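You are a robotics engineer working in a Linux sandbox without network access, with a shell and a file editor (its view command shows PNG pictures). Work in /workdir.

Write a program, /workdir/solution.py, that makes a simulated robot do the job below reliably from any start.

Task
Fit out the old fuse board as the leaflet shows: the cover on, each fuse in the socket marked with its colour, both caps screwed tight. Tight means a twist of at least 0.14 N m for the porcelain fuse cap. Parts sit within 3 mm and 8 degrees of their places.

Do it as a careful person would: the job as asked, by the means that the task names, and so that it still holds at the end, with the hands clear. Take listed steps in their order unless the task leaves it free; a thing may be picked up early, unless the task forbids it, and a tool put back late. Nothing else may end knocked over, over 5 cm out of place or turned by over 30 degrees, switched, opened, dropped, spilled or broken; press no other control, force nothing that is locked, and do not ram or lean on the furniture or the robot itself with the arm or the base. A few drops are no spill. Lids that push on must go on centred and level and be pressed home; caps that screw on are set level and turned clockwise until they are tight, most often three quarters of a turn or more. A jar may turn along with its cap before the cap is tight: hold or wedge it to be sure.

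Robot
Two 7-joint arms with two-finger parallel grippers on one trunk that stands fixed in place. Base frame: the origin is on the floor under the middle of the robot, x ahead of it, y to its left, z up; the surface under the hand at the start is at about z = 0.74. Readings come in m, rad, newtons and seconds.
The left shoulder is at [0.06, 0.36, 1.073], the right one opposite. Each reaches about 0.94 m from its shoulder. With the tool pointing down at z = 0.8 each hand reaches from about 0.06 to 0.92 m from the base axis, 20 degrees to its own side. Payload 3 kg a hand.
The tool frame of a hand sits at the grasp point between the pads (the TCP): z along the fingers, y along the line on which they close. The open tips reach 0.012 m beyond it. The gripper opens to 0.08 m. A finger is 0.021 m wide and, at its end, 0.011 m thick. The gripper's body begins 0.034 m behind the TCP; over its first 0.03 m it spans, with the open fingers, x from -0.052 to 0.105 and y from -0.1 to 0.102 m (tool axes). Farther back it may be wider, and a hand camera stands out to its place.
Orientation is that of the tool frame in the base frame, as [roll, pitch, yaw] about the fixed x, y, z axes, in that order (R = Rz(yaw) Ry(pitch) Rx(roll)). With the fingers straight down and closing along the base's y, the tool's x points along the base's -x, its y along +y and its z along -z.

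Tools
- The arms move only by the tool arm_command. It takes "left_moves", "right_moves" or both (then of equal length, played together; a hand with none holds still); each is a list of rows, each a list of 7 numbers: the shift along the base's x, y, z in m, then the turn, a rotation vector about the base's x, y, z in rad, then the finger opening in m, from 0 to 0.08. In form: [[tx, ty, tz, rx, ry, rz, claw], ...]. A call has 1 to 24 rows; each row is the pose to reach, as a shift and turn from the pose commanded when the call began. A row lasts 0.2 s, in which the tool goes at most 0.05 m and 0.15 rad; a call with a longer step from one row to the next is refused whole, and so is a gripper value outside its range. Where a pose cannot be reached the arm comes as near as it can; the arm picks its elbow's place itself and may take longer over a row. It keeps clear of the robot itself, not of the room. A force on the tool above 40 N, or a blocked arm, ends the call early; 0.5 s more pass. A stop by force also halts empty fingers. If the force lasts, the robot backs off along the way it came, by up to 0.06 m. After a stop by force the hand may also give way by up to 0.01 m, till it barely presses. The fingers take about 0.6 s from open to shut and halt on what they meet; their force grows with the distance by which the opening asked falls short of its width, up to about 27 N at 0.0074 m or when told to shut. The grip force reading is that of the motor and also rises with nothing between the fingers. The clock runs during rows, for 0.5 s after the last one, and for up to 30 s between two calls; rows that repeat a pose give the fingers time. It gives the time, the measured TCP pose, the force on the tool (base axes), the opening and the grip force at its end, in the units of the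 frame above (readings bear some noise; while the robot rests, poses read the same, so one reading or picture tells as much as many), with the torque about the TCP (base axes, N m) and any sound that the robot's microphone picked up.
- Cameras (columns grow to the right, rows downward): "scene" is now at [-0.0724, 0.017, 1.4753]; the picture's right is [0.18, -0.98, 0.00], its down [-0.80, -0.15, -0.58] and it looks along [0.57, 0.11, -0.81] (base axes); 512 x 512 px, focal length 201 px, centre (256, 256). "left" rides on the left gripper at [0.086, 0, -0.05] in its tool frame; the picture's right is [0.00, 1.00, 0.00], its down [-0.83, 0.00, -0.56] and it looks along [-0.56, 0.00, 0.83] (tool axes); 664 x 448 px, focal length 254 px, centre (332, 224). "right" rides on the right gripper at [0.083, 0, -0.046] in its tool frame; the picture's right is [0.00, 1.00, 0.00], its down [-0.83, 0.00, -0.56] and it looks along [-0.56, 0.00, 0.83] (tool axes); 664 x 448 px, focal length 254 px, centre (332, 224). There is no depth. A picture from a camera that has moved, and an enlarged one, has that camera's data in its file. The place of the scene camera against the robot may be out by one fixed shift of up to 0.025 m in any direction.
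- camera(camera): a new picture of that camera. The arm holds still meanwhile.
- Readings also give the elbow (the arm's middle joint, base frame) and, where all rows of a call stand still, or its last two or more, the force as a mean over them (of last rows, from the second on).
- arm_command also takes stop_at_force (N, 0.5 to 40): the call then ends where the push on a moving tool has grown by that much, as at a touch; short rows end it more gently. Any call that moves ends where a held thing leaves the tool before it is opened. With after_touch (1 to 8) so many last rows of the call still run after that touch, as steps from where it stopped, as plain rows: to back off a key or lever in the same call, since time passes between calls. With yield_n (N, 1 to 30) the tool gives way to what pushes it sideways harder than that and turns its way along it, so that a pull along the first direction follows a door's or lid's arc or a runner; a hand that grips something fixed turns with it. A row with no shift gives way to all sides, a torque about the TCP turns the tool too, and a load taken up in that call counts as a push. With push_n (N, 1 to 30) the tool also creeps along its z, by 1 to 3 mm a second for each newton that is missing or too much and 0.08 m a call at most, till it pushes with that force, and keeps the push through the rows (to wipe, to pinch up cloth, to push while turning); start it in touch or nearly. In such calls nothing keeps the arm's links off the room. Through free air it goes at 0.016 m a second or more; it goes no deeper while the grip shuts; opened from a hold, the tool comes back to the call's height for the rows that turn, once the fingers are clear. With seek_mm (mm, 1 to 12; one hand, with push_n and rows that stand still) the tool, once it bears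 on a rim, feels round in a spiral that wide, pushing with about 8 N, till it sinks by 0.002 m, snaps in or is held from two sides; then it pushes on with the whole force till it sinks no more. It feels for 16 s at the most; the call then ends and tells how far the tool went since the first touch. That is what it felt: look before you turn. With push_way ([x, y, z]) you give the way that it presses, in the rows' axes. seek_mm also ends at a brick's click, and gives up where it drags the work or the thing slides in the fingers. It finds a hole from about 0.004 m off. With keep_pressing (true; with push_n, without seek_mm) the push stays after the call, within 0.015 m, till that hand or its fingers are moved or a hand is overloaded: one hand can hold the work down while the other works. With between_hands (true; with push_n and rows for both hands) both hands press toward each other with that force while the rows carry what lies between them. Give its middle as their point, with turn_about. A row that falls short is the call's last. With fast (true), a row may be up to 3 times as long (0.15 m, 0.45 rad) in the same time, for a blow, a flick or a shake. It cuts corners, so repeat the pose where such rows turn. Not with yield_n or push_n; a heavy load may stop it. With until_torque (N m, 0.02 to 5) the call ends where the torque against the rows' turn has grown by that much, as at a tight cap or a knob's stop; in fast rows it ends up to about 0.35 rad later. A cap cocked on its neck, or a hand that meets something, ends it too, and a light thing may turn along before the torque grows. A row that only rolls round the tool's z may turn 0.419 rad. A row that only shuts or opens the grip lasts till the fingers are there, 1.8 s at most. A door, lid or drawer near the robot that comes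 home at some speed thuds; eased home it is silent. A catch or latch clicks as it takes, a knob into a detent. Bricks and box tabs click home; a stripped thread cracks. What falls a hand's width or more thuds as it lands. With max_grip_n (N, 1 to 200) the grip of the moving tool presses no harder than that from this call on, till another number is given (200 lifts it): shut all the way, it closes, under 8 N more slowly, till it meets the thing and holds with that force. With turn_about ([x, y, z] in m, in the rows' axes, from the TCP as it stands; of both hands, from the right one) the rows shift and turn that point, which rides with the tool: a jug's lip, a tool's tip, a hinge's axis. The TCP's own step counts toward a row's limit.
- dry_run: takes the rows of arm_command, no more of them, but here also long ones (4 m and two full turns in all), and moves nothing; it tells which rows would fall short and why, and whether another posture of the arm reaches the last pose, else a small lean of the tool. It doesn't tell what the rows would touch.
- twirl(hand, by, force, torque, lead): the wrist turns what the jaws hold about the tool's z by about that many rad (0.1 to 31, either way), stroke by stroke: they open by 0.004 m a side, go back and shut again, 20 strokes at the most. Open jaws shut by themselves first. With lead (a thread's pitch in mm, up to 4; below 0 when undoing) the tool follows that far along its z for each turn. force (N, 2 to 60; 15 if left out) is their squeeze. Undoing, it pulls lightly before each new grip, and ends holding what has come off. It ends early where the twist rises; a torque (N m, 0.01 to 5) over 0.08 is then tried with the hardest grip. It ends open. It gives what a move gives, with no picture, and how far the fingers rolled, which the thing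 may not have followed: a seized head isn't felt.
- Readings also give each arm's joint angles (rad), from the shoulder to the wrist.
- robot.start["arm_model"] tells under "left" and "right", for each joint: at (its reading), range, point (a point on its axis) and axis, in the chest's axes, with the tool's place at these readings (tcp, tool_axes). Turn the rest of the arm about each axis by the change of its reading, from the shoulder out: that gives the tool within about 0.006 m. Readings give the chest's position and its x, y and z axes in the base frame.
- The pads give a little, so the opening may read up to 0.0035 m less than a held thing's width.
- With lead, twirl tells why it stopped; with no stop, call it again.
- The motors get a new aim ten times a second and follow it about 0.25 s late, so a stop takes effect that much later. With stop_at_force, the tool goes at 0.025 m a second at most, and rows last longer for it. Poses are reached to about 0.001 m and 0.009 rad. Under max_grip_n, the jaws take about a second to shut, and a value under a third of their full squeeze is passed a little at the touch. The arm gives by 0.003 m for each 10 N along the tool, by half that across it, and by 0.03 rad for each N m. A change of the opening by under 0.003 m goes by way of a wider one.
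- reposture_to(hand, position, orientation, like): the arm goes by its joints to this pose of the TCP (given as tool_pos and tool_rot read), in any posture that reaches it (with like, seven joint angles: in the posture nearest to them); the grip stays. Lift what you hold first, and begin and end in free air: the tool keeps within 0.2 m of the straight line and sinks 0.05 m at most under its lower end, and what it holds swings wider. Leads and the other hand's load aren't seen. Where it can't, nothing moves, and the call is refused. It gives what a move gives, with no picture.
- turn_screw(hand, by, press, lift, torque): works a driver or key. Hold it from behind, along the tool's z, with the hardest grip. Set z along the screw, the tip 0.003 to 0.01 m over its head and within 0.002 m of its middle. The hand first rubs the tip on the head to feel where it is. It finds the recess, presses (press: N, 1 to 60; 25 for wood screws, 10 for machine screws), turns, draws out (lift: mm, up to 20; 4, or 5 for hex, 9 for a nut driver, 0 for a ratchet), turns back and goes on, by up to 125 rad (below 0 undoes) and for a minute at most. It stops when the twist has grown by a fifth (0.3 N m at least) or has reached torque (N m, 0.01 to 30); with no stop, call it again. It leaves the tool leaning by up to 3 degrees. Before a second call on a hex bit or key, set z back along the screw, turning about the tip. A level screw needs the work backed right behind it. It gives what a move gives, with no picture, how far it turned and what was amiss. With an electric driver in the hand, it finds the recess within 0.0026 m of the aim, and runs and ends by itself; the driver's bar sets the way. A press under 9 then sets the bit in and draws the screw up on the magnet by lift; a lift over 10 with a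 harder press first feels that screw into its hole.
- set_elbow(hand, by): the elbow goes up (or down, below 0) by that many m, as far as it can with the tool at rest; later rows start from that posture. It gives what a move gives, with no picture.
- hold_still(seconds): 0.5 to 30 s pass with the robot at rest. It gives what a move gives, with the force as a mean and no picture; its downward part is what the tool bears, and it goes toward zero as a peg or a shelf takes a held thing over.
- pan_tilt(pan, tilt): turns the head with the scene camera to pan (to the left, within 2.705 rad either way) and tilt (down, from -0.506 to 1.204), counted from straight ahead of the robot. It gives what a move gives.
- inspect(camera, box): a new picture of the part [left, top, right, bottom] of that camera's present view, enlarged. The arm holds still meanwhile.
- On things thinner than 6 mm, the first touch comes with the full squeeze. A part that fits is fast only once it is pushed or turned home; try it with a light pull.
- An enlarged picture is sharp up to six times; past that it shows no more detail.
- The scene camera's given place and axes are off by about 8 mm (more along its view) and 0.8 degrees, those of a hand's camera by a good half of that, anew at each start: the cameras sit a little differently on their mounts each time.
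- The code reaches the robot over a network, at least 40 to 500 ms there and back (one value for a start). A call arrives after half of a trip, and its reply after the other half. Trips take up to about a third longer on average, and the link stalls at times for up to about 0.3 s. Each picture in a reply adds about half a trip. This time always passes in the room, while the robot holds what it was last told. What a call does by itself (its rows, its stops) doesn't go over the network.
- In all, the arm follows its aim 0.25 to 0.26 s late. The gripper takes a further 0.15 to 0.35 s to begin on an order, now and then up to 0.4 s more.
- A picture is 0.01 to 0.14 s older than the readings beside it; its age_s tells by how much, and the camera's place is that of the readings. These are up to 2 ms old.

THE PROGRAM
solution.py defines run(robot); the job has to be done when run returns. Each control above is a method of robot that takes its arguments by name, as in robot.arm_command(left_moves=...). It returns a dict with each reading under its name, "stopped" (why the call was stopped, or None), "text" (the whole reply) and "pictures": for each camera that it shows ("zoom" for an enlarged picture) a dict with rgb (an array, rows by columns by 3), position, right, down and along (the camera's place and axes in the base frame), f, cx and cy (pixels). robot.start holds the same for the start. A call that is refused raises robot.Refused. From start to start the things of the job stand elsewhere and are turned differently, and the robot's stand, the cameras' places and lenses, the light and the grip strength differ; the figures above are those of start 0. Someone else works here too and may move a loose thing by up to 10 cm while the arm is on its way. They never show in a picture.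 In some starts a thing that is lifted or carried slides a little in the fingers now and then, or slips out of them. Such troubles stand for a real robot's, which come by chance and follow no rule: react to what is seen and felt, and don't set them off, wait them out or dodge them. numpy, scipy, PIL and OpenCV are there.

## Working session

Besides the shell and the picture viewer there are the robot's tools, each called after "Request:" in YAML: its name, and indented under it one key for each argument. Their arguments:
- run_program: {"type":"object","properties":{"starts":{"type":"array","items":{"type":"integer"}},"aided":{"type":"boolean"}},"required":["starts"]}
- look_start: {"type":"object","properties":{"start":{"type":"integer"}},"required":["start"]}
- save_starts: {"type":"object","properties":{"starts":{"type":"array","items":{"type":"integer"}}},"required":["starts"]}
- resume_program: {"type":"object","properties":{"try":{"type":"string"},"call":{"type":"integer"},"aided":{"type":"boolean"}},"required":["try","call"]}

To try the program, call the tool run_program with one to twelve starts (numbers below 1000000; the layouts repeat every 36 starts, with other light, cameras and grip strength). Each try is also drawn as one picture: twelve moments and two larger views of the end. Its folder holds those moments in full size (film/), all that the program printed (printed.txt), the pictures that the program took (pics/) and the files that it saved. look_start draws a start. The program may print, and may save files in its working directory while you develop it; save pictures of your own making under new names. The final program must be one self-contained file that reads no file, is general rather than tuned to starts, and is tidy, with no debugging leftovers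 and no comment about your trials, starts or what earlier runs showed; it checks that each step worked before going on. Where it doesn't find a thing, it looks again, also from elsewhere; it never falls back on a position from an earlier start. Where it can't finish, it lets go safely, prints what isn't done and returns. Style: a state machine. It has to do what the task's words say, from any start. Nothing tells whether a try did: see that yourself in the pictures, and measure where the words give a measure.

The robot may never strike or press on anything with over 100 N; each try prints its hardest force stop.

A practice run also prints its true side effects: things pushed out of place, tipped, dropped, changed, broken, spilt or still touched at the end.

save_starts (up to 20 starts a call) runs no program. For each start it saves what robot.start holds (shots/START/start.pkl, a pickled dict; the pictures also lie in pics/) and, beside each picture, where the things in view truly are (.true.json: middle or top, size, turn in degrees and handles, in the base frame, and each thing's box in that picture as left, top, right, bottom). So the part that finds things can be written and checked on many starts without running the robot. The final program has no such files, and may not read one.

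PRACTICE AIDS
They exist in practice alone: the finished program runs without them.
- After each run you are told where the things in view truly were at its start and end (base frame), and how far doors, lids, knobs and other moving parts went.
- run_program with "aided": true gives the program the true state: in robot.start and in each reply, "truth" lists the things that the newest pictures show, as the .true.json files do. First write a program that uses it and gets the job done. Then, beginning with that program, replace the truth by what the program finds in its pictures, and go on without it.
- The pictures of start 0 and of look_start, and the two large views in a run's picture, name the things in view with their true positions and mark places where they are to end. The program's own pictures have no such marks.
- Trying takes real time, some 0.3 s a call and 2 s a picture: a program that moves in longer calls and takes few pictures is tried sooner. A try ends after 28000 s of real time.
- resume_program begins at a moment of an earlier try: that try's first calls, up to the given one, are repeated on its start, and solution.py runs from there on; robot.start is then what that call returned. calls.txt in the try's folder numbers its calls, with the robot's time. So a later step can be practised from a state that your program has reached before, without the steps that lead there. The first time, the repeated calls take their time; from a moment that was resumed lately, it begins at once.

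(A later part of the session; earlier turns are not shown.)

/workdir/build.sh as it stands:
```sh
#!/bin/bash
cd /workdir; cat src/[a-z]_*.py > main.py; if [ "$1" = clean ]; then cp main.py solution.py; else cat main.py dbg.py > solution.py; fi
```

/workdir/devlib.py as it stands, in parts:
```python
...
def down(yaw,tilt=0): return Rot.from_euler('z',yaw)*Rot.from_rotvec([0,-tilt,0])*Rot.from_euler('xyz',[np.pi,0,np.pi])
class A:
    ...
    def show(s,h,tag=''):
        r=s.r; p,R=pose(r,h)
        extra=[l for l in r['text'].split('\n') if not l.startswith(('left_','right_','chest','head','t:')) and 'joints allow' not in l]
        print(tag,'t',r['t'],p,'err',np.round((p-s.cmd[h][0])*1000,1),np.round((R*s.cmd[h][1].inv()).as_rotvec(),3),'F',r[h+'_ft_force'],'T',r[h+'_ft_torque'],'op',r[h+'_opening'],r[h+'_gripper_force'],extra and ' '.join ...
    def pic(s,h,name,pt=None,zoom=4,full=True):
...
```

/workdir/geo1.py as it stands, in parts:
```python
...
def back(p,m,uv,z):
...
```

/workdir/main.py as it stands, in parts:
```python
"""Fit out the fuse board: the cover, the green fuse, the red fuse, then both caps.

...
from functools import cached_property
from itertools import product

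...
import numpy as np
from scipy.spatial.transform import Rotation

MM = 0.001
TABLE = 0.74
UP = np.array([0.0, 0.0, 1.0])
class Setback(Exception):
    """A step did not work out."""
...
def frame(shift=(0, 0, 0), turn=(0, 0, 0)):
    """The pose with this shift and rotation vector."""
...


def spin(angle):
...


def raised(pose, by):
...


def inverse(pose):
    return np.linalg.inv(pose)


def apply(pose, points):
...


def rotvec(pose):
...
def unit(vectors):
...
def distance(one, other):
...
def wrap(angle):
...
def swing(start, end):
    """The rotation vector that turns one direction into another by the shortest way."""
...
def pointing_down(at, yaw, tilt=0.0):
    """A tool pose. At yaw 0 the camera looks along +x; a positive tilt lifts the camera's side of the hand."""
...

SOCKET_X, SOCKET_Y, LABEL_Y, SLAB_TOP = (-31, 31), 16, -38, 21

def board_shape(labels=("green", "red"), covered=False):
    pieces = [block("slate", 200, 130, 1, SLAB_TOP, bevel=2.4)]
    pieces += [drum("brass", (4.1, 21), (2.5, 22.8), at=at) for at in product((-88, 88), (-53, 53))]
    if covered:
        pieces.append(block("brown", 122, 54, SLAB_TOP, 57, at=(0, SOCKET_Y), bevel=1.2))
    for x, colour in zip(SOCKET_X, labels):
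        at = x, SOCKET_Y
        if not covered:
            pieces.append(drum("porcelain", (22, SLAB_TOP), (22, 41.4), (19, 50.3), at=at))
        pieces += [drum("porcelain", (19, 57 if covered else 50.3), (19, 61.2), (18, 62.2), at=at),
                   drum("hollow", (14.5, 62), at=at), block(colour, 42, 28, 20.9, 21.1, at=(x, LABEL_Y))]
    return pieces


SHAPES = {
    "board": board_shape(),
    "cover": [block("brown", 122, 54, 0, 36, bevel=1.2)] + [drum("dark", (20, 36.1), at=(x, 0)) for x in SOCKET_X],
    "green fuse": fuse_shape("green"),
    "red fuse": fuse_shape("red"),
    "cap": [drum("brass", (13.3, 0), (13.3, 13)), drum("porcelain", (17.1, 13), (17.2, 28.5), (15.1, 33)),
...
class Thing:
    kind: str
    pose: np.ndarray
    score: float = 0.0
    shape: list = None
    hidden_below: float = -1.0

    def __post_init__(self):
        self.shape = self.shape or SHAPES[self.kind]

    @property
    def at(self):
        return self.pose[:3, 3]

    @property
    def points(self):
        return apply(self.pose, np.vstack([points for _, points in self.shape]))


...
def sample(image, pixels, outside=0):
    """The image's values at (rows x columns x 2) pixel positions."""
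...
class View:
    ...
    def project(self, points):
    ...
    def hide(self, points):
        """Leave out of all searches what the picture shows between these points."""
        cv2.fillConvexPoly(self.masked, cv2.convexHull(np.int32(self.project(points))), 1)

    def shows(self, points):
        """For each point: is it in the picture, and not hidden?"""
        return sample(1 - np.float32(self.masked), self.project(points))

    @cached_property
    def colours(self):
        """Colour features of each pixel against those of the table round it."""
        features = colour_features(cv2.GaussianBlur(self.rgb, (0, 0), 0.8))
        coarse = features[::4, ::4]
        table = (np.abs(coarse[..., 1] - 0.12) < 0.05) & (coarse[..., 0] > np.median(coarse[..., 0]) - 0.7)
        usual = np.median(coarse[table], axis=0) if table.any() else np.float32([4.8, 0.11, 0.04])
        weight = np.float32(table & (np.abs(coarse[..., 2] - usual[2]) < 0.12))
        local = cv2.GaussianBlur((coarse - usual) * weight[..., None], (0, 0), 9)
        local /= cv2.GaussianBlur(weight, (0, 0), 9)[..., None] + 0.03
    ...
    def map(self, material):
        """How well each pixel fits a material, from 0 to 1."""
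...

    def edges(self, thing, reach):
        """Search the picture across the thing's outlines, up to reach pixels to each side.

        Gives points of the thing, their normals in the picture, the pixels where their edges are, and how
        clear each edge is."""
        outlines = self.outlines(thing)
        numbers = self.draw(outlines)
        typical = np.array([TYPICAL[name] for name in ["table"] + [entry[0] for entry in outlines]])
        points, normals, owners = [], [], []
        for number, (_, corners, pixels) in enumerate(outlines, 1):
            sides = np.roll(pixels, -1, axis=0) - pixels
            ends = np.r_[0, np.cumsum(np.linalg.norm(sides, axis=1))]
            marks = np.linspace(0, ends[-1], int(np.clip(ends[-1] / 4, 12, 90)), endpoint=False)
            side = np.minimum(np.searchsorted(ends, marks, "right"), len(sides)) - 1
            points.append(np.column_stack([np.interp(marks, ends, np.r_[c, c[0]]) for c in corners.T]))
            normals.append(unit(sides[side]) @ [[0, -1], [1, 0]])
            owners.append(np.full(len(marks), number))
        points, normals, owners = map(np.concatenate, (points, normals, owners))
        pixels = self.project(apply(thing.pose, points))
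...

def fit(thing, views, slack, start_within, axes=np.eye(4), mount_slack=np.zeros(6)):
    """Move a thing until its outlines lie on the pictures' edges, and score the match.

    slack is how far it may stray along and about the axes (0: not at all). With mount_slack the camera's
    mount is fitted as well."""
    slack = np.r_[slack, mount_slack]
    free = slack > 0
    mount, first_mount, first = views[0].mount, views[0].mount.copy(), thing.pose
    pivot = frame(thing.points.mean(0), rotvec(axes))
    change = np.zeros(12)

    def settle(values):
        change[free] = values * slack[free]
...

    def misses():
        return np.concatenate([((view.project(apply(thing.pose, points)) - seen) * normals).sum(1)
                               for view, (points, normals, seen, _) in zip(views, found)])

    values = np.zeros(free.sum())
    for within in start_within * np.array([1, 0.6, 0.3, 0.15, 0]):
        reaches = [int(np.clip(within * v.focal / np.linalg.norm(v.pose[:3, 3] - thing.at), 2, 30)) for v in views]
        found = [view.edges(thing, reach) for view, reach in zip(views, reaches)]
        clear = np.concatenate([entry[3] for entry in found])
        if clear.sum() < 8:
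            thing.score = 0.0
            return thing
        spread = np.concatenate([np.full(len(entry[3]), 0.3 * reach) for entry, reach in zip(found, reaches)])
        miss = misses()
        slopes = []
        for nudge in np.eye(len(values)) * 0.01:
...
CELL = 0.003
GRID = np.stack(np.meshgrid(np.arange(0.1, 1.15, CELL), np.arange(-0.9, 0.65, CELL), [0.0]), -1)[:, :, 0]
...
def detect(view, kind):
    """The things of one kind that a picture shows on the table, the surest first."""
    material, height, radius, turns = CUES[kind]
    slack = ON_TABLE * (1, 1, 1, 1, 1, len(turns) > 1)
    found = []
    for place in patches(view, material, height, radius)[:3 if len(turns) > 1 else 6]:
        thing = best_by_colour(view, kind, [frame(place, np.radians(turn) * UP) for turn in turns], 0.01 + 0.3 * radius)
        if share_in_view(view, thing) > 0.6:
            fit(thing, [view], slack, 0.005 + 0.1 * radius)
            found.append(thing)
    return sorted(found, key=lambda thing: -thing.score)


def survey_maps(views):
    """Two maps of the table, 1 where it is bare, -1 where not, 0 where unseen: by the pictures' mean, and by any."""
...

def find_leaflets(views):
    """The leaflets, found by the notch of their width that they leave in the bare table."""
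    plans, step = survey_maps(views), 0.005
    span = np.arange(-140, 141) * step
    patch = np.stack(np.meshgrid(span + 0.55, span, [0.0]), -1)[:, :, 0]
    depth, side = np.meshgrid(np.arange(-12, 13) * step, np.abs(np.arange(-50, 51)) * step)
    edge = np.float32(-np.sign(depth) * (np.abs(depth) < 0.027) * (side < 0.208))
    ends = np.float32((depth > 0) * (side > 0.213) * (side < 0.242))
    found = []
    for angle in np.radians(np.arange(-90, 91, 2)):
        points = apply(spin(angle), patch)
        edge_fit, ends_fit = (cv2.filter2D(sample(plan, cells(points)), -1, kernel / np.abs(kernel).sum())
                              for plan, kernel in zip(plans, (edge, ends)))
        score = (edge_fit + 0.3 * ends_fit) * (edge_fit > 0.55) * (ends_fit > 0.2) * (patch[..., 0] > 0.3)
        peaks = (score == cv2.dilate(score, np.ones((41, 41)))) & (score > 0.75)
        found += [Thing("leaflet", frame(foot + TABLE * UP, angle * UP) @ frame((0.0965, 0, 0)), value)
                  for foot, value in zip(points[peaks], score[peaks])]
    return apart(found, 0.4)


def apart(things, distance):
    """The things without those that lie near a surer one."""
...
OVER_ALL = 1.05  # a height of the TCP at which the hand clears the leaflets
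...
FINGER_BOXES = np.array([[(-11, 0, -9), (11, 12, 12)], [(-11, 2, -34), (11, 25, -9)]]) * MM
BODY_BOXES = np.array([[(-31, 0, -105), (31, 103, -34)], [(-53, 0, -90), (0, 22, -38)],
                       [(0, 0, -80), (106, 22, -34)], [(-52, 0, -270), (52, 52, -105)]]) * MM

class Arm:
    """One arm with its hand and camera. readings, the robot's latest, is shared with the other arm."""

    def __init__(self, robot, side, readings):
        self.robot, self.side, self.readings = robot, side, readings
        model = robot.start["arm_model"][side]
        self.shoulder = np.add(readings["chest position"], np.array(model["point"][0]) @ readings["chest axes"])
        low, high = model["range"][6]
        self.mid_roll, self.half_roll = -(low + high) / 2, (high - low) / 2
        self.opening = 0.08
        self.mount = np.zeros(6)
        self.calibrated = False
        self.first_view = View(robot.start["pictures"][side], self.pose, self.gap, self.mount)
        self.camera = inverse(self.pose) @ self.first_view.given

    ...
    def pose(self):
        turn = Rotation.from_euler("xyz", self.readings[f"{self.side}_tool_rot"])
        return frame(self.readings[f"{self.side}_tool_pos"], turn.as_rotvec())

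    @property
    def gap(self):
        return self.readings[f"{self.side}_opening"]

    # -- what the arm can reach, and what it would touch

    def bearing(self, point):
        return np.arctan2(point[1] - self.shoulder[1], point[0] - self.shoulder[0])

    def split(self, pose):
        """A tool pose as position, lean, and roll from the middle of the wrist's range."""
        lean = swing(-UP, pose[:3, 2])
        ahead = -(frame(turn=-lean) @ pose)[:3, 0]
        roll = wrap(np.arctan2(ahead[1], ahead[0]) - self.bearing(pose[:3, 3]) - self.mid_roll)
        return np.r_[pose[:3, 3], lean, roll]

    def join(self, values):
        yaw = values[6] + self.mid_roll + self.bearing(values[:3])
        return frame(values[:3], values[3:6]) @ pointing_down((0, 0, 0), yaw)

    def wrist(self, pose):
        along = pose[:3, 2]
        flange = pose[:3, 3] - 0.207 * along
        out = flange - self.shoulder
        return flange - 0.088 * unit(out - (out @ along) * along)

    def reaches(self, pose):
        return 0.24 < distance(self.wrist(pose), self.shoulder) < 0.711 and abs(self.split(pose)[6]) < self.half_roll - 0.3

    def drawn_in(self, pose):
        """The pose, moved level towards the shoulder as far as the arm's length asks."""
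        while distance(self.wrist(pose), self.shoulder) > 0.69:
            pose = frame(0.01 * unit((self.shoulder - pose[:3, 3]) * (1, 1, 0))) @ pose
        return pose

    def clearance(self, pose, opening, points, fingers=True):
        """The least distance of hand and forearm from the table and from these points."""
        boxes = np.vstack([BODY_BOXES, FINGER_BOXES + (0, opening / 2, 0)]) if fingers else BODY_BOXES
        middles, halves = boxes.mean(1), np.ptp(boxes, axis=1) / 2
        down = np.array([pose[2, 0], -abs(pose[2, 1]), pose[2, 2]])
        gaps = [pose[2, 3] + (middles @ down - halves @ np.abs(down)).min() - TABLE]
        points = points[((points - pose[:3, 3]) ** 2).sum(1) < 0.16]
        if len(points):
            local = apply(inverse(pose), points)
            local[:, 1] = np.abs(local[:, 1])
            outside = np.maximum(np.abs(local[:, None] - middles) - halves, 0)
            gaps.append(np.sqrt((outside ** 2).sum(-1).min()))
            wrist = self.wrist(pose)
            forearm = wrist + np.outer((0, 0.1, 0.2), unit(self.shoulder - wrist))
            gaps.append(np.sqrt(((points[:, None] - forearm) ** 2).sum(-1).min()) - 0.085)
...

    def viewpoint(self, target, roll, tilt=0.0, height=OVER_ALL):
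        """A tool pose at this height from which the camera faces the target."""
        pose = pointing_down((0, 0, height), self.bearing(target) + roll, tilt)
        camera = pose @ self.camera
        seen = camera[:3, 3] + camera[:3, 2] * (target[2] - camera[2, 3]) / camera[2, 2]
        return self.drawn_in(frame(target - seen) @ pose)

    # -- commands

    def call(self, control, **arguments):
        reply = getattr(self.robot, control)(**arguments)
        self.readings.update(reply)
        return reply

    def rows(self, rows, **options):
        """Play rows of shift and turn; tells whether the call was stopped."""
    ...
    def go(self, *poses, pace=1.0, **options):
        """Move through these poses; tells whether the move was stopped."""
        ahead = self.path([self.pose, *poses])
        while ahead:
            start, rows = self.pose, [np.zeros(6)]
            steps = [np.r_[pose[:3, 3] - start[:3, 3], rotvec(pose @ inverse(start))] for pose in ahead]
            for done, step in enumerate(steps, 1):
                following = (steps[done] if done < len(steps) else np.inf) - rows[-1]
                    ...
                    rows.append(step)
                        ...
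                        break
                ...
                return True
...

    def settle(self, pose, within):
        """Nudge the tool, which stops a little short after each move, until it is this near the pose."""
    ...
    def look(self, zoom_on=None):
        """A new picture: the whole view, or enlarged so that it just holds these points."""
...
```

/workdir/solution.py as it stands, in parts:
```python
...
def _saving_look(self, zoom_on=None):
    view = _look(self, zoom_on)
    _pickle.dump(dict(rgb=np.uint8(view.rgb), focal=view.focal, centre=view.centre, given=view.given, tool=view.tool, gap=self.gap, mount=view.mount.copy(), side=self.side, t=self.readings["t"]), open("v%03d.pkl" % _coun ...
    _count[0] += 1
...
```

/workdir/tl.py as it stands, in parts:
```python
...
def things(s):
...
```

```bash
cd /workdir && python3 - <<'EOF'
import re
def sub(f,a,b,n=1):
    s=open(f).read(); assert s.count(a)>=1,(f,a); open(f,'w').write(s.replace(a,b) if n==0 else s.replace(a,b,n))
f='src/b_vision.py'
sub(f,'''    def edges(self, thing, reach):
        """Search the picture across the thing's outlines, up to reach pixels to each side.

        Gives points of the thing, their normals in the picture, the pixels where their edges are, and how
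        clear each edge is."""
        outlines = self.outlines(thing)
        numbers''','''    def edges(self, thing, reach, behind=None):
        """Search the picture across the thing's outlines, up to reach pixels to each side.

        Gives points of the thing, their normals in the picture, the pixels where their edges are, and how
        clear each edge is."""
        backdrop = self.outlines(behind) if behind else []
        outlines = backdrop + self.outlines(thing)
        numbers''')
sub(f,'''        for number, (_, corners, pixels) in enumerate(outlines, 1):
            sides''','''        for number, (_, corners, pixels) in enumerate(outlines[len(backdrop):], len(backdrop) + 1):
            sides''')
sub(f,'''def fit(thing, views, slack, start_within, axes=np.eye(4), mount_slack=np.zeros(6)):''','''def fit(thing, views, slack, start_within, axes=np.eye(4), behind=None, mount_slack=np.zeros(6)):''')
sub(f,'''    slack is how far it may stray along and about the axes (0: not at all). With mount_slack the camera's
    mount is fitted as well."""''','''    slack is how far it may stray along and about the axes (0: not at all); behind is a thing that it is seen
    against. With mount_slack the camera's mount is fitted as well."""''')
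sub(f,"view.edges(thing, reach) for view","view.edges(thing, reach, behind) for view")
sub(f,'''    @cached_property
    def colours''','''    def covers(self, thing, point):
        """Does the thing's outline enclose this point in the picture?"""
        outline = cv2.convexHull(np.float32(self.project(thing.points)))
        return cv2.pointPolygonTest(outline, self.project(point).tolist(), False) > 0

    @cached_property
    def colours''')
f='src/a_shapes.py'
sub(f,"SOCKET_X, SOCKET_Y, LABEL_Y, SLAB_TOP = (-31, 31), 16, -38, 21","SOCKET_X, SOCKET_Y, LABEL_Y, SLAB_TOP, RIM_TOP = (-31, 31), 16, -38, 21, 62.2")
sub(f,"(18, 62.2), at=at)","(18, RIM_TOP), at=at)")
sub(f,'''def inverse(pose):''','''def backed(pose, by):
    """A tool pose drawn back along its fingers."""
    return pose @ frame(-by * UP)


def inverse(pose):''')
f='src/c_detect.py'
sub(f,'''            fit(thing, [view], slack, 0.005 + 0.1 * radius)
            found.append(thing)''','''            fit(thing, [view], slack, 0.005 + 0.1 * radius)
            sight = thing.at - view.pose[:3, 3]
            thing.pose = frame(sight * (TABLE - thing.at[2]) / sight[2]) @ thing.pose
            found.append(thing)''')
EOF
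cat > src/d_scene.py <<'EOF'


# ---------------------------------------------------------------- what stands on the table

FAINT, SURE = 0.4, 0.6  # match scores: worth a closer look, and beyond doubt
FLAT = np.array([0.01, 0.01, 0, 0, 0, 0.1])
LOOSE_KINDS = "cover", "green fuse", "red fuse", "cap", "stand"


class Scene:
    """The board with what is fitted to it, the leaflets, and the loose things."""

    def __init__(self, board):
        self.board = board
        self.labels = "green", "red"
        self.fitted = {}
        self.leaflets, self.loose = [], []
        self.bare = np.zeros(GRID.shape[:2], np.float32)

    def survey(self, views):
        """Take stock from whole pictures of the board's surroundings."""
        spots = apply(self.board.pose, np.array([[(x + shift, LABEL_Y, SLAB_TOP) for x in SOCKET_X]
                                                 for shift in (-18, 18)]) * MM)
        greenness = sum(sample(view.map("green") - view.map("red"), view.project(spots)).sum(0) for view in views)
        self.labels = ("green", "red") if greenness[0] > greenness[1] else ("red", "green")
        self.reshape_board()
        plans = survey_maps(views)
        self.bare = plans[0]
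        self.leaflets = find_leaflets(plans, self.board.at)
        for view in views:
            self.note(view)

    def note(self, view):
        """Bring the loose things up to date with a whole picture."""
        self.loose = [thing for thing in self.loose if not shows_table_at(view, thing)]
        for kind in LOOSE_KINDS:
            for thing in detect(view, kind):
                if thing.score > FAINT and not any(view.covers(big, thing.at) for big in [self.board, *self.leaflets]):
                    if thing.score > SURE:
                        self.loose = [old for old in self.loose if old.kind != kind or distance(old.at, thing.at) > 0.02]
                    self.loose.append(thing)
        self.loose = apart(self.loose, 0.02)

    def follow_board(self, view):
        """Fit the board anew, wherever in the picture it now is; tells whether it was found."""
        for guesses in (lambda: [self.board], lambda: detect(view, "board")):
            for guess in guesses():
                board = fit(Thing("board", guess.pose, shape=self.board.shape), [view], FLAT, 0.008)
                if board.score > SURE:
                    self.board = board
                    return True
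        return False

    def place_on_board(self, label, height):
        """The pose over the socket with this label, or between both sockets for None."""
        x = SOCKET_X[self.labels.index(label)] if label else 0
        return self.board.pose @ frame((x * MM, SOCKET_Y * MM, height))

    def reshape_board(self):
        """Let the board's shape include the parts on it."""
        self.board.shape = board_shape(self.labels, covered=None in self.fitted)
        for label in set(self.fitted) - {None}:
            kind = self.fitted[label]
            seat = inverse(self.board.pose) @ self.place_on_board(label, PARTS[kind].seat)
            pieces = [(material, apply(seat, points)) for material, points in SHAPES[kind]]
            self.board.shape += [(material, np.maximum(points, (-1, -1, RIM_TOP * MM)))
                                 for material, points in pieces if points[:, 2].max() > RIM_TOP * MM]

    def obstacles(self, but=None):
        return np.vstack([thing.points for thing in [self.board, *self.leaflets, *self.loose] if thing is not but])

    def free_spots(self, radius, but):
        """Places on the table with nothing within this radius, the nearest to the board first."""
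        size = int(2 * (radius + 0.01) / CELL) | 1
        spots = GRID[::10, ::10][cv2.blur(self.bare, (size, size))[::10, ::10] > 0.85] + TABLE * UP
        spots = spots[cKDTree(self.obstacles(but)[:, :2]).query(spots[:, :2])[0] > radius + 0.02]
        return sorted(spots, key=lambda spot: distance(spot, self.board.at))


def shows_table_at(view, thing):
    """Does the picture show bare table where the thing should be?"""
    middle = thing.points.mean(0)
    return sample(view.map("table"), view.project((thing.points + middle)[None] / 2)).mean() > 0.75
EOF
git init -q . 2>/dev/null; mv src/d_arm.py src/e_arm.py; rm src/e_job.py
python3 - <<'EOF'
def sub(f,a,b):
    s=open(f).read(); assert s.count(a)==1,(f,a); open(f,'w').write(s.replace(a,b))
f='/workdir/src/c_detect.py'
sub(f,'''def find_leaflets(views):
    """The leaflets, found by the notch of their width that they leave in the bare table."""
    plans, step = survey_maps(views), 0.005
''','''def find_leaflets(plans, in_front):
    """The leaflets that face a point, found by the notch of their width that they leave in the bare table."""
    step = 0.005
''')
sub(f,'''* (ends_fit > 0.2) * (patch[..., 0] > 0.3)
''','''* (ends_fit > 0.2)
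        score *= patch[..., 0] > apply(spin(-angle), in_front)[0] + 0.05
''')
sub('/workdir/src/a_shapes.py','from scipy.spatial.transform','from scipy.spatial import cKDTree\nfrom scipy.spatial.transform')
f='/workdir/src/e_arm.py'
s=open(f).read()
a=s.index('    def split(self, pose):'); b=s.index('    # -- commands')
s=s[:a]+'''    def split(self, pose):
        """A tool pose as bearing and distance from the shoulder, height, lean, and roll from mid range."""
        at, lean = pose[:3, 3], swing(-UP, pose[:3, 2])
        ahead = -(frame(turn=-lean) @ pose)[:3, 0]
        roll = wrap(np.arctan2(ahead[1], ahead[0]) - self.bearing(at) - self.mid_roll)
        return np.r_[self.bearing(at), distance(at[:2], self.shoulder[:2]), at[2], lean, roll]

    def join(self, values):
        bearing, out, height, *lean, roll = values
        at = *(self.shoulder[:2] + out * np.array([np.cos(bearing), np.sin(bearing)])), height
        return frame(at, lean) @ pointing_down((0, 0, 0), bearing + self.mid_roll + roll)

    def wrist(self, pose):
        along = pose[:3, 2]
        flange = pose[:3, 3] - 0.207 * along
        out = flange - self.shoulder
        return flange - 0.088 * unit(out - (out @ along) * along)

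    def overreach(self, pose):
        """By how much the pose is too far from the shoulder, and too near."""
        wrist = self.wrist(pose) - self.shoulder
        return np.linalg.norm(wrist) - 0.711, max(0.185 - np.linalg.norm(wrist), 0.13 - np.linalg.norm(wrist[:2]))

    def reaches(self, pose):
        return max(self.overreach(pose)) < 0 and abs(self.split(pose)[6]) < self.half_roll - 0.3

    def within_reach(self, pose):
        """The pose, moved level to or from the shoulder as far as the arm asks."""
        outward = unit((pose[:3, 3] - self.shoulder) * (1, 1, 0))
        for _ in range(60):
            far, near = self.overreach(pose)
            if max(far, near) < -0.02:
                break
            pose = frame(0.01 * np.sign(near - far) * outward) @ pose
        return pose

    def clearance(self, pose, points, opening=None, load=None):
        """The least distance of hand and forearm from these points; below 0 if they would touch the table.

        The fingers count if their opening is given, and so does a load (its points in the tool's axes)."""
        boxes = BODY_BOXES if opening is None else np.vstack([BODY_BOXES, FINGER_BOXES + (0, opening / 2, 0)])
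        if pose[2, 3] + lowest(pose, boxes) < TABLE + 0.002:
            return -1.0
        if load is not None:
            boxes = np.vstack([boxes, [(load.min(0), load.max(0))]])
        points = points[((points - pose[:3, 3]) ** 2).sum(1) < 0.16]
        local = apply(inverse(pose), points)
        local[:, 1] = np.abs(local[:, 1])
        outside = np.maximum(np.abs(local[:, None] - boxes.mean(1)) - np.ptp(boxes, axis=1) / 2, 0)
        wrist = self.wrist(pose)
        forearm = wrist + np.outer((0, 0.1, 0.2), unit(self.shoulder - wrist))
        return min(np.sqrt((outside ** 2).sum(-1).min(initial=1)),
                   np.sqrt(((points[:, None] - forearm) ** 2).sum(-1).min(initial=1)) - 0.085)

    def path(self, poses, step):
        """Close poses from the first of these through the others, round the shoulder and within the wrist's range."""
        found = []
        for start, end in zip(map(self.split, poses), map(self.split, poses[1:])):
            length = np.linalg.norm((end - start) * (max(start[1], end[1]), 1, 1, 0.25, 0.25, 0.25, 0.25))
            found += map(self.join, np.linspace(start, end, int(length / step) + 2)[1:])
        return found

    def viewpoint(self, target, roll=0.0):
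        """A tool pose over all things from which the camera faces the target, or as nearly as the arm can."""
        poses = []
        for tilt in (-0.2, 0.0, 0.2, 0.4):
            pose = pointing_down((0, 0, OVER_ALL), self.bearing(target) + roll, tilt)
            camera = pose @ self.camera
            seen = camera[:3, 3] + camera[:3, 2] * (target[2] - camera[2, 3]) / camera[2, 2]
            poses.append(frame(target - seen) @ pose)
        return self.within_reach(min(poses, key=lambda pose: max(*self.overreach(pose), -0.06)))

'''+s[b:]
s=s.replace("ahead = self.path([self.pose, *poses])","ahead = self.path([self.pose, *poses], 0.005)")
s=s.replace('''class Arm:''','''def lowest(pose, boxes):
    """The height of these boxes' lowest corner over the TCP."""
    up = np.array([pose[2, 0], -abs(pose[2, 1]), pose[2, 2]])
    return (boxes.mean(1) @ up - np.ptp(boxes, axis=1) / 2 @ np.abs(up)).min()


class Arm:''')
s=s.replace('''        self.opening = 0.08
''','''        self.resting = pointing_down(self.shoulder + (0.17, 0.19 * np.sign(self.shoulder[1]), 0.03), 0.0)
        self.opening = 0.08
''')
s=s.replace('''    # -- what the arm can''','''    @property
    def height(self):
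        return self.pose[2, 3]

    # -- what the arm can''')
open(f,'w').write(s)
EOF
cat > src/f_plan.py <<'EOF'


# ---------------------------------------------------------------- the parts and how to hold them

@dataclass(frozen=True)
class Part:
    width: float  # between the pads
    tips: float  # height of the finger tips over its foot, to carry it
    tips_home: float  # the same, to press or screw it home
    seat: float  # height of its foot over the table when it is home
    stages: tuple  # heights over the seat at which it is lined up on its way in
    spins: int  # how many turns about its axis are tried; each leaves it looking the same


FUSE = Part(0.0215, 0.029, 0.035, 0.029, (0.038, 0.014), 24)
PARTS = {"cover": Part(0.054, 0.014, 0.014, 0.021, (0.046,), 2), "green fuse": FUSE, "red fuse": FUSE,
         "cap": Part(0.034, 0.011, 0.013, 0.0525, (0.014,), 24)}
THREAD_DEPTH, THREAD_PITCH, TIGHT_TORQUE = 0.0085, 3.6, 0.2
HOVER, SPARE_OPENING, ROOMY = 0.06, 0.014, 0.025


@dataclass(eq=False)
class Grip:
    hold: np.ndarray  # the tool's pose in the part's axes
    width: float
    cost: float
    fits: bool = True  # False: the fingers are where the board will be

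    @property
    def opening(self):
        return self.width + SPARE_OPENING


@dataclass(eq=False)
class Plan:
    cost: float
    arm: Arm
    part: Thing
    grip: Grip
    pick: np.ndarray
    spot: np.ndarray  # where the part is to be put down on the way; None if it goes straight to the board


def holding_at(tips, tilt=0.0, offset=0.0, yaw=0.0):
    """A hold that has the lowest corner of the fingers at this height over the part's foot."""
    hold = spin(yaw) @ pointing_down((offset, 0, 0), 0, tilt)
    return raised(hold, tips - lowest(hold, FINGER_BOXES))


def grips(kind):
    """The ways to hold a part, the plainest first."""
    part = PARTS[kind]
    offsets = (0, 0.025, -0.025, 0.045, -0.045) if kind == "cover" else (0,)
    found = [Grip(holding_at(part.tips, tilt, offset), part.width, 1.5 * abs(tilt) + 10 * abs(offset))
             for tilt, offset in product((0, 0.2, -0.2, 0.4, 0.6), offsets)]
    if kind == "cover":  # through both holes, by the bridge between them
        found += [Grip(holding_at(0.019, tilt, 0, np.pi / 2), 0.029, 1 + tilt, False) for tilt in (0.4, 0.6, 0.75)]
    return sorted(found, key=lambda grip: grip.cost)


def best_pose(arm, kind, where, hold, obstacles, opening=None):
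    """The cost of the best tool pose that holds a part standing there, and that pose."""
    best, roll_now = (np.inf, None), arm.split(arm.pose)[6]
    for angle in np.linspace(0, 2 * np.pi, PARTS[kind].spins, endpoint=False):
        pose = where @ spin(angle) @ hold
        roll = arm.split(pose)[6]
        cost = 0.06 * abs(roll) + 0.03 * abs(roll - roll_now) + 25 * max(0, max(arm.overreach(pose)) + 0.015)
        if cost < best[0] and arm.reaches(pose) and arm.reaches(raised(pose, 0.03)):
            gap = min(arm.clearance(backed(pose, back), obstacles, opening) for back in (0, HOVER / 2, HOVER))
            cost += max(0, 1 - gap / ROOMY)
            if gap > 0.003 and cost < best[0]:
                best = cost, pose
    return best
EOF
cat > src/g_job.py <<'EOF'


# ---------------------------------------------------------------- the job

STEPS = ("cover", None), ("green fuse", "green"), ("red fuse", "red"), ("cap", "green"), ("cap", "red")
LOOKOUTS = np.array([(x, y, TABLE) for x, y in
                     ((0.6, -0.2), (0.5, 0.15), (0.8, 0.0), (0.8, -0.35), (0.45, -0.55), (0.35, -0.2))])
TOUCH = 4  # N
PATIENCE = 8  # setbacks in one step
IN_HAND = np.array([0.003, 0.001, 0.004, 0.01, 0.06, 0.01])
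IN_PLACE = np.array([0.0007, 0.0007, 0.005, 0, 0, 0])


class Job:
    """A state machine: each state is a method that returns the next. A Setback leads to recover."""

    def __init__(self, robot):
        self.robot = robot
        readings = dict(robot.start)
        self.arms = [Arm(robot, side, readings) for side in ("right", "left")]
        self.arm = self.arms[0]
        self.scene = None
        self.steps = list(STEPS)
        self.plan = None
        self.in_hand = None  # the pose of the held part in the tool's axes
        self.on_board = None  # the step's part, once it may be in its place
        self.tight = False
        self.setbacks = 0

    def run(self):
        state = self.survey
        while state:
            try:
                state = state()
            except (Setback, self.robot.Refused) as trouble:
                print(f"Setback in {state.__name__}: {trouble}")
                self.setbacks += 1
                state = self.recover if self.setbacks <= PATIENCE else self.give_up

    # -- states

    def survey(self):
        """Find the board and take stock of what is round it."""
        self.rise(self.arms[0])
        self.rest(self.arms[1])
        views = [arm.first_view for arm in self.arms]
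        for view in chain(views[:], map(self.look_at, LOOKOUTS)):
            boards = detect(view, "board")
            if boards and boards[0].score > SURE:
                scene = Scene(boards[0])
                scene.survey(views + self.calibrate(scene.board))
                self.scene = scene
                return self.choose
        raise Setback("the board is nowhere to be seen")

    def choose(self):
        """Settle which part comes next, which arm takes it, and how."""
        parts = self.candidates()
        if not parts:
            return self.search
        part = parts[0]
        self.plan = self.best_plan(part, [None])
        if not self.plan:
            radius = np.linalg.norm(part.points[:, :2] - part.at[:2], axis=1).max()
            self.plan = self.best_plan(part, self.scene.free_spots(radius, part)[:60:6])
        if not self.plan:
            self.scene.loose.remove(part)
            raise Setback(f"there is no way to take the {self.kind} where it stands")
        return self.approach

    def search(self):
        """Look round the table for the step's part."""
        for spot in [self.scene.board.at, *LOOKOUTS]:
            view = self.look_at(spot)
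            self.scene.follow_board(view)
            self.scene.note(view)
            if self.candidates():
                return self.choose
        raise Setback(f"the {self.kind} is nowhere to be seen")

    def approach(self):
        """Go over the part and see whether all is still as planned."""
        plan, scene = self.plan, self.scene
        self.take_over(plan.arm)
        self.arm.opening = plan.grip.opening
        self.travel(backed(plan.pick, HOVER))
        view = self.arm.look()
        if plan.part in scene.loose:
            scene.loose.remove(plan.part)
        scene.follow_board(view)
        scene.note(view)
        found = [part for part in self.candidates() if distance(part.at, plan.part.at) < 0.02]
        if not found:
            raise Setback(f"the {self.kind} is not where it was seen")
        plan.part = fit(found[0], [view], self.slack, 0.003)
        _, plan.pick = best_pose(self.arm, self.kind, plan.part.pose, plan.grip.hold, scene.obstacles(plan.part),
                                 plan.grip.opening)
        if plan.pick is None:
            raise Setback("something is in the hand's way")
        return self.grasp

    def grasp(self):
        """Go down round the part, look once more, shut the fingers and lift."""
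        arm, plan, part = self.arm, self.plan, self.plan.part
        hold = inverse(part.pose) @ plan.pick
        self.reach_down(plan.pick)
        fit(part, [arm.look(part.points)], self.slack, 0.003)
        if part.score < FAINT or distance((part.pose @ hold)[:3, 3], plan.pick[:3, 3]) > 0.005:
            raise Setback(f"the {self.kind} is not between the fingers")
        arm.settle(part.pose @ hold, 0.001)
        self.in_hand = inverse(hold)
        self.in_hand[::2, 3] = (inverse(arm.pose) @ part.pose)[::2, 3]
        self.scene.loose.remove(part)
        arm.grip(0)
        self.check_hold()
        arm.go(raised(arm.pose, HOVER))
        return self.carry

    def carry(self):
        """Bring the part over its place, and measure both it and the board there."""
        arm, scene = self.arm, self.scene
        self.check_hold()
        above = 0.02 if self.plan.spot is not None else self.part.stages[0] + 0.012
        goal = self.goal
        self.travel(raised(self.tool_for(goal), above))
        if self.plan.spot is not None:
            return self.put_down
        self.on_board = Thing(self.kind, goal)
        view = arm.look()
        view.hide(self.held.points)
        if not scene.follow_board(view):
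            self.rise(arm)
            raise Setback("the board is not where it was")
        if distance(self.goal[:3, 3], goal[:3, 3]) > 0.01:
            return self.carry
        view = arm.look(np.vstack([self.held.points, scene.board.points]))
        self.measure_hold(view)
        view.hide(self.held.points)
        fit(scene.board, [view], FLAT, 0.002)
        return self.insert

    def put_down(self):
        """Stand the part on the table, to take it anew from there."""
        self.arm.go(raised(self.tool_for(self.goal), -0.003), stop_at_force=TOUCH)
        self.scene.loose.append(self.held)
        self.let_go(self.plan.grip.opening)
        return self.choose

    def insert(self):
        """Lower the part into its place; where it catches, feel for the way in."""
        arm = self.arm
        home = self.tool_for(self.goal)
        for height in self.part.stages:
            if arm.go(raised(home, height), stop_at_force=TOUCH):
                break
            arm.settle(raised(home, height), 0.0005)
        else:
            arm.go(raised(home, -0.003), stop_at_force=TOUCH)
        deepest = home[2, 3] + (THREAD_DEPTH if self.kind == "cap" else 0)
        if self.kind != "cover":
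            deepest = max(deepest, TABLE + RIM_TOP * MM - lowest(home, FINGER_BOXES))
        self.check_hold()
        if arm.height > deepest + 0.0025:
            self.feel_in()
        if arm.height > deepest + 0.005:
            arm.go(raised(arm.pose, 0.03))
            raise Setback(f"the {self.kind} did not go in")
        self.let_go(self.plan.grip.opening)
        return self.check

    def check(self):
        """See how the part sits, and what it still needs."""
        scene = self.scene
        self.travel(backed(self.pose_on(Thing(self.kind, self.goal)), HOVER))
        view = self.arm.look(scene.board.points)
        self.on_board = self.seen_in_place(view)
        if not self.on_board:
            raise Setback(f"the {self.kind} is not in its place")
        proud = self.on_board.at[2] - self.goal[2, 3]
        if self.kind == "cap" and not (self.tight and proud < 0.0025):
            return self.tighten
        return self.seat if proud > 0.002 else self.next_step

    def seat(self):
        """Take hold again, higher up, and work the part home."""
        self.arm.opening = self.part.width + SPARE_OPENING
        self.reach_down(self.pose_on(self.on_board))
        self.arm.grip(0)
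        self.feel_in()
        self.let_go(self.part.width + SPARE_OPENING)
        self.setbacks += 1
        return self.check if self.setbacks <= PATIENCE else self.give_up

    def tighten(self):
        """Screw the cap down until its twist rises."""
        arm = self.arm
        arm.opening = self.part.width + SPARE_OPENING
        self.reach_down(self.pose_on(self.on_board))
        arm.settle(self.pose_on(self.on_board), 0.0005)
        reply = arm.call("twirl", hand=arm.side, by=20, lead=THREAD_PITCH, torque=TIGHT_TORQUE)
        self.tight = "torque asked for" in (reply["stopped"] or "")
        self.let_go(self.part.width + SPARE_OPENING)
        self.setbacks += 1
        return self.check if self.setbacks <= PATIENCE else self.give_up

    def next_step(self):
        kind, label = self.steps.pop(0)
        self.scene.fitted[label] = kind
        self.scene.reshape_board()
        self.plan, self.on_board, self.tight, self.setbacks = None, None, False, 0
        return self.choose if self.steps else self.finish

    def recover(self):
        """After a setback: carry on with a part that is still held, else get clear and look again."""
        if self.holding:
            return self.carry
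        self.let_go(max(self.arm.opening, 0.04))
        if not self.scene:
            return self.survey
        return self.check if self.on_board else self.choose

    def give_up(self):
        """Leave a held part on the table."""
        print("Not done:", ", ".join(f"{kind} ({label} socket)" if label else kind for kind, label in self.steps))
        return None

    def finish(self):
        self.rise(self.arm)
        print("The board is fitted out.")
        return None

    # -- the step at hand

    @property
    def kind(self):
        return self.steps[0][0]

    @property
    def part(self):
        return PARTS[self.kind]

    @property
    def slack(self):
        return FLAT * (1, 1, 1, 1, 1, self.kind == "cover")

    @property
    def seat_pose(self):
        return self.scene.place_on_board(self.steps[0][1], self.part.seat)

    @property
    def goal(self):
        return self.seat_pose if self.plan.spot is None else self.plan.spot

    @property
    def held(self):
        return Thing(self.kind, self.arm.pose @ self.in_hand, SURE)

    @property
    def holding(self):
        return self.in_hand is not None and abs(self.arm.gap - self.plan.grip.width + 0.001) < 0.004

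    def candidates(self):
        return [thing for thing in self.scene.loose if thing.kind == self.kind]

    # -- planning

    def best_plan(self, part, spots):
        """The cheapest way to bring a part to the board (spot None) or to one of these spots."""
        obstacles, best = self.scene.obstacles(part), None
        for arm, grip in product(self.arms, grips(self.kind)):
            cost = grip.cost + 0.5 * (arm is not self.arm)
            if best and cost > best.cost:
                continue
            pick_cost, pick = best_pose(arm, self.kind, part.pose, grip.hold, obstacles, grip.opening)
            for spot in spots if pick is not None else ():
                if spot is None and not grip.fits:
                    continue
                where = self.seat_pose if spot is None else frame(spot, rotvec(part.pose))
                total = cost + pick_cost + best_pose(arm, self.kind, where, grip.hold, obstacles,
                                                     None if spot is None else grip.opening)[0]
                if total < (best.cost if best else np.inf):
                    best = Plan(total, arm, part, grip, pick, None if spot is None else where)
        return best

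    def tool_for(self, goal):
        """The tool pose that has the held part at its goal."""
        pose = best_pose(self.arm, self.kind, goal, inverse(self.in_hand), self.scene.obstacles())[1]
        if pose is None:
            raise Setback(f"the {self.kind} cannot be brought to its place as it is held")
        return pose

    def pose_on(self, thing):
        """The tool pose to work on a part that sits on the board."""
        pose = best_pose(self.arm, self.kind, thing.pose, holding_at(self.part.tips_home), self.scene.obstacles())[1]
        if pose is None:
            raise Setback("the board is out of reach")
        return pose

    # -- looking

    def look_at(self, spot, roll=0.0):
        self.arm.opening = 0.08
        self.rise(self.arm)
        self.arm.go(self.arm.viewpoint(spot, roll))
        return self.arm.look()

    def calibrate(self, board):
        """Fit the board and the camera's mount to pictures from three sides; gives the whole pictures."""
        views, zooms = [], []
        for roll in (-1.0, 0.0, 1.0):
            views.append(self.look_at(board.at + 0.03 * UP, roll))
            zooms.append(self.arm.look(board.points))
        for within in (0.015, 0.004):
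            fit(board, zooms, FLAT, within, mount_slack=np.repeat((0.004, 0.006), 3))
        if board.score < SURE:
            self.arm.mount[:] = 0
            raise Setback("the pictures of the board do not agree")
        self.arm.calibrated = True
        return views

    def measure_hold(self, view):
        """Find the part in the fingers, where it may have slid down."""
        tries = [fit(Thing(self.kind, raised(self.held.pose, -slide)), [view], IN_HAND, 0.003, self.arm.pose,
                     self.scene.board) for slide in (0, 0.004, 0.008, 0.012)]
        best = max(tries, key=lambda thing: thing.score - 10 * distance(thing.at, self.held.at))
        if best.score > FAINT:
            self.in_hand = inverse(self.arm.pose) @ best.pose

    def seen_in_place(self, view):
        """The step's part as the picture shows it on the board, or None."""
        scene = self.scene
        shape = SHAPES["cover"][:1] if self.kind == "cover" else None
        tries = [fit(Thing(self.kind, raised(self.goal, proud), shape=shape,
                           hidden_below=-1 if shape else RIM_TOP * MM - self.part.seat - proud + 0.001),
                     [view], IN_PLACE, 0.003, behind=scene.board) for proud in (0, 0.004, 0.008, 0.012)]
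        best = max(tries, key=lambda thing: thing.score)
        return best if best.score > FAINT else None

    # -- moving

    def rise(self, arm):
        if arm.height < OVER_ALL - 0.01:
            arm.go(arm.within_reach(raised(arm.pose, OVER_ALL - arm.height)))

    def rest(self, arm):
        self.rise(arm)
        arm.go(arm.resting)

    def take_over(self, arm):
        if arm is not self.arm:
            self.rest(self.arm)
            self.arm = arm
        if not arm.calibrated:
            self.calibrate(self.scene.board)

    def travel(self, goal):
        """Move to a pose by the lowest route that keeps clear of all things."""
        arm, obstacles = self.arm, self.scene.obstacles()
        start = arm.pose
        load = None if self.in_hand is None else Thing(self.kind, self.in_hand).points
        routes = [[goal]] + [[arm.within_reach(raised(pose, max(0, height - pose[2, 3]))) for pose in (start, goal)]
                             + [goal] for height in (0.89, 0.96, OVER_ALL)]

        def room(route):
            poses = arm.path([start, *route], 0.015)
            return min(ROOMY, *(arm.clearance(pose, obstacles, max(arm.opening, arm.gap), load) for pose in poses))

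        if arm.go(*max(routes, key=lambda route: round(room(route) / 0.005))):
            raise Setback("the arm was stopped on its way")

    def reach_down(self, pose):
        """Bring the open fingers down along their length."""
        self.travel(backed(pose, HOVER))
        self.arm.settle(backed(pose, HOVER), 0.002)
        if self.arm.go(pose, stop_at_force=TOUCH):
            raise Setback("the fingers met something on their way down")

    def feel_in(self):
        self.arm.rows([np.zeros(6)] * 4, push_n=6, seek_mm=3, push_way=[0, 0, -1])

    def let_go(self, opening):
        """Open the fingers and draw them back."""
        self.in_hand = None
        self.arm.grip(opening)
        if self.arm.height < 0.87:
            self.arm.go(backed(self.arm.pose, HOVER), pace=0.5)

    def check_hold(self):
        if not self.holding:
            raise Setback(f"the {self.kind} is not in the fingers")


def run(robot):
    Job(robot).run()
EOF
sed -i 's/from itertools import product/from itertools import chain, product/' src/a_shapes.py
cat > dbg.py <<'EOF'


# ---- development hooks
import pickle as _pickle, functools as _ft, time as _time
np.set_printoptions(precision=3, suppress=True, linewidth=200)
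_count = [0]
_look = Arm.look
_log = open("log.txt", "w")
_job = [None]
def _p(*a):
    print(*a, file=_log); _log.flush()
def _saving_look(self, zoom_on=None):
    view = _look(self, zoom_on)
    j = _job[0]
    _pickle.dump(dict(rgb=np.uint8(view.rgb), focal=view.focal, centre=view.centre, given=view.given, tool=view.tool, gap=self.gap, mount=view.mount.copy(), side=self.side, t=self.readings["t"],
                      in_hand=j.in_hand, step=j.steps[:1], board=j.scene and (j.scene.board.pose, j.scene.board.shape)), open("v%03d.pkl" % _count[0], "wb"))
    _p("    v%03d" % _count[0], "zoom" if zoom_on is not None else "whole")
    _count[0] += 1
    return view
Arm.look = _saving_look
_call = Arm.call
def _logging_call(self, control, **a):
    r = _call(self, control, **a)
    rows = a.get(self.side + "_moves", [])
    _p("      %.1f %s %d rows %s pos %s gap %.4f F %s %s %s" % (r["t"], control, len(rows), {k: v for k, v in a.items() if not k.endswith("moves")} or "", np.round(self.pose[:3, 3], 4).tolist(), self.gap, r[self.side + "_ft_force"], r["stopped"] or "",
        " | ".join(l for l in r["text"].split("\n") if any(w in l for w in ("short", "sound", "rolled", "since", "heard")))))
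    return r
Arm.call = _logging_call
_fit = fit
def fit(thing, views, slack, start_within, *a, **k):
    before = thing.at.copy()
    _fit(thing, views, slack, start_within, *a, **k)
    import sys
    who = sys._getframe(1).f_code.co_name
    if who != "detect":
        _p("      fit[%s] %s score %.2f at %s moved %s tilt %.1f" % (who, thing.kind, thing.score, np.round(thing.at, 4).tolist(), np.round((thing.at - before) * 1000, 1), np.degrees(np.arccos(min(1, thing.pose[2, 2])))))
    return thing
def _wrap(name):
    f = getattr(Job, name)
    @_ft.wraps(f)
    def g(self):
        _job[0] = self
        _p("%.1f %s %s" % (self.arm.readings["t"], name.upper(), self.steps[:1])); t0 = _time.process_time()
        try:
            nxt = f(self)
        except Exception as e:
            _p("  !!", repr(e)); raise
        if name in ("survey", "search", "approach") and self.scene:
            _p("   loose:", [(t.kind, np.round(t.at[:2], 3).tolist(), round(t.score, 2)) for t in self.scene.loose])
        if name == "survey":
            _p("   leaflets:", [(np.round(t.at[:2], 3).tolist(), round(np.degrees(rotvec(t.pose)[2]))) for t in self.scene.leaflets], self.scene.labels, self.arm.mount * 1000)
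        if name == "choose" and self.plan:
            p = self.plan; _p("   plan: cost %.2f %s pick %s gripcost %.2f spot %s" % (p.cost, p.arm.side, p.arm.split(p.pick), p.grip.cost, None if p.spot is None else p.spot[:3, 3]))
        if _time.process_time() - t0 > 3: _p("   cpu %.1f" % (_time.process_time() - t0))
        return nxt
    setattr(Job, name, g)
for _n in "survey choose search approach grasp carry put_down insert check seat tighten next_step recover give_up finish".split():
    _wrap(_n)
EOF
./build.sh && python3 -c "import main" && wc -l main.py
```

```text
1196 main.py
```

Request:
run_program:
  starts: [17,1,8]

```text
start 17: the program ran to its end; ended at 437 s after 220 calls; force stops 2, the hardest at 40 N; side effects: switch insert is still touched; picture: runs/017_start17/film.png
truly, at the start (base frame, m): slate fuse board middle [0.541, -0.178, 0.771], turned 36.0 degrees; two-hole fuse cover middle [0.579, 0.035, 0.758], turned 85.0 degrees; red bottle fuse middle [0.535, 0.178, 0.765], turned 46.0 degrees; green bottle fuse middle [0.466, 0.102, 0.765], turned -76.0 degrees; porcelain fuse cap middle [0.439, 0.049, 0.756], turned 120.0 degrees; porcelain fuse cap middle [0.363, -0.117, 0.756], turned 146.0 degrees; blue bottle fuse middle [0.43, 0.295, 0.771], turned 90.0 degrees; wooden fuse stand middle [0.43, 0.295, 0.753], turned -90.0 degrees; fuse board leaflet middle [0.788, -0.014, 0.873], turned -93.0 degrees; porcelain switch insert middle [0.44, -0.48, 0.764], turned -65.0 degrees; knurled brass ring middle [0.57, -0.53, 0.744], turned 90.0 degrees
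truly, at the end (base frame, m): slate fuse board middle [0.54, -0.188, 0.771], turned 41.0 degrees; two-hole fuse cover middle [0.529, -0.176, 0.779], turned 41.0 degrees; red bottle fuse middle [0.553, -0.156, 0.794], turned 27.0 degrees; green bottle fuse middle [0.506, -0.196, 0.794], turned -80.0 degrees; porcelain fuse cap middle [0.553, -0.156, 0.809], turned -67.0 degrees; porcelain fuse cap middle [0.506, -0.196, 0.808], turned -54.0 degrees; porcelain switch insert middle [0.441, -0.48, 0.764], turned -65.0 degrees; knurled brass ring middle [0.57, -0.53, 0.744], turned 90.0 degrees; oak switch block middle [0.48, -0.671, 0.755], turned -87.0 degrees; switch leaflet middle [0.769, -0.67, 0.873], turned -90.0 degrees; round switch cover middle [0.55, -0.85, 0.753], turned 90.0 degrees
Setback in grasp: the cover is not between the fingers
Setback in check: the cap is not in its place
Setback in approach: the cap is not where it was seen
Setback in grasp: the cap is not between the fingers
Setback in grasp: the fingers met something on their way down
Setback in grasp: the fingers met something on their way down
Setback in grasp: the fingers met something on their way down
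Setback in approach: the cap is not where it was seen
Setback in grasp: the fingers met something on their way down
Not done: cap (red socket)

start 1: the program ran to its end; ended at 321 s after 131 calls; force stops 0; side effects: none; picture: runs/017_start1/film.png
truly, at the start (base frame, m): slate fuse board middle [0.635, -0.02, 0.771], turned -83.0 degrees; two-hole fuse cover middle [0.81, -0.173, 0.758], turned -44.0 degrees; red bottle fuse middle [0.511, 0.099, 0.765], turned -59.0 degrees; green bottle fuse middle [0.578, 0.141, 0.765], turned -47.0 degrees; porcelain fuse cap middle [0.431, 0.004, 0.756], turned -47.0 degrees; porcelain fuse cap middle [0.747, 0.074, 0.756], turned -39.0 degrees; blue bottle fuse middle [0.449, 0.088, 0.771], turned 135.0 degrees; wooden fuse stand middle [0.449, 0.088, 0.753], turned -45.0 degrees; fuse board leaflet middle [0.824, 0.25, 0.873], turned -32.0 degrees
truly, at the end (base frame, m): slate fuse board middle [0.634, -0.021, 0.771], turned -79.0 degrees; two-hole fuse cover middle [0.649, -0.018, 0.779], turned -79.0 degrees; red bottle fuse middle [0.655, -0.048, 0.794], turned -35.0 degrees; green bottle fuse middle [0.644, 0.013, 0.794], turned -54.0 degrees; porcelain fuse cap middle [0.655, -0.048, 0.809], turned 178.0 degrees; porcelain fuse cap middle [0.643, 0.013, 0.809], turned 40.0 degrees; blue bottle fuse middle [0.449, 0.088, 0.771], turned 135.0 degrees; wooden fuse stand middle [0.449, 0.088, 0.753], turned -45.0 degrees; fuse board leaflet middle [0.824, 0.25, 0.873], turned -32.0 degrees
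The board is fitted out.

start 8: the program ran to its end; ended at 312 s after 170 calls; force stops 1, the hardest at 40 N; side effects: none; picture: runs/017_start8/film.png
truly, at the start (base frame, m): slate fuse board middle [0.455, -0.171, 0.771], turned 89.0 degrees; two-hole fuse cover middle [0.454, -0.458, 0.758], turned -81.0 degrees; red bottle fuse middle [0.445, 0.016, 0.765], turned 36.0 degrees; green bottle fuse middle [0.334, -0.07, 0.765], turned -95.0 degrees; porcelain fuse cap middle [0.522, 0.129, 0.756], turned -4.0 degrees; porcelain fuse cap middle [0.509, -0.326, 0.756], turned 155.0 degrees; fuse board leaflet middle [0.763, -0.222, 0.873], turned -88.0 degrees; blue bottle fuse middle [0.38, 0.045, 0.771], turned 90.0 degrees; wooden fuse stand middle [0.38, 0.045, 0.753], turned -90.0 degrees
truly, at the end (base frame, m): slate fuse board middle [0.455, -0.171, 0.771], turned 89.0 degrees; red bottle fuse middle [0.44, -0.139, 0.794], turned -53.0 degrees; porcelain fuse cap middle [0.522, 0.129, 0.756], turned -4.0 degrees; blue bottle fuse middle [0.38, 0.045, 0.771], turned 90.0 degrees; wooden fuse stand middle [0.38, 0.045, 0.753], turned -90.0 degrees; fuse board leaflet middle [0.763, -0.222, 0.873], turned -88.0 degrees
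Setback in grasp: the cap is not between the fingers
Setback in grasp: the cap is not between the fingers
Setback in grasp: the cap is not between the fingers
Setback in grasp: the cap is not between the fingers
Setback in grasp: the cap is not between the fingers
Setback in grasp: the cap is not between the fingers
Setback in grasp: the cap is not between the fingers
Setback in grasp: the cap is not between the fingers
Setback in grasp: the cap is not between the fingers
Not done: cap (red socket)
```

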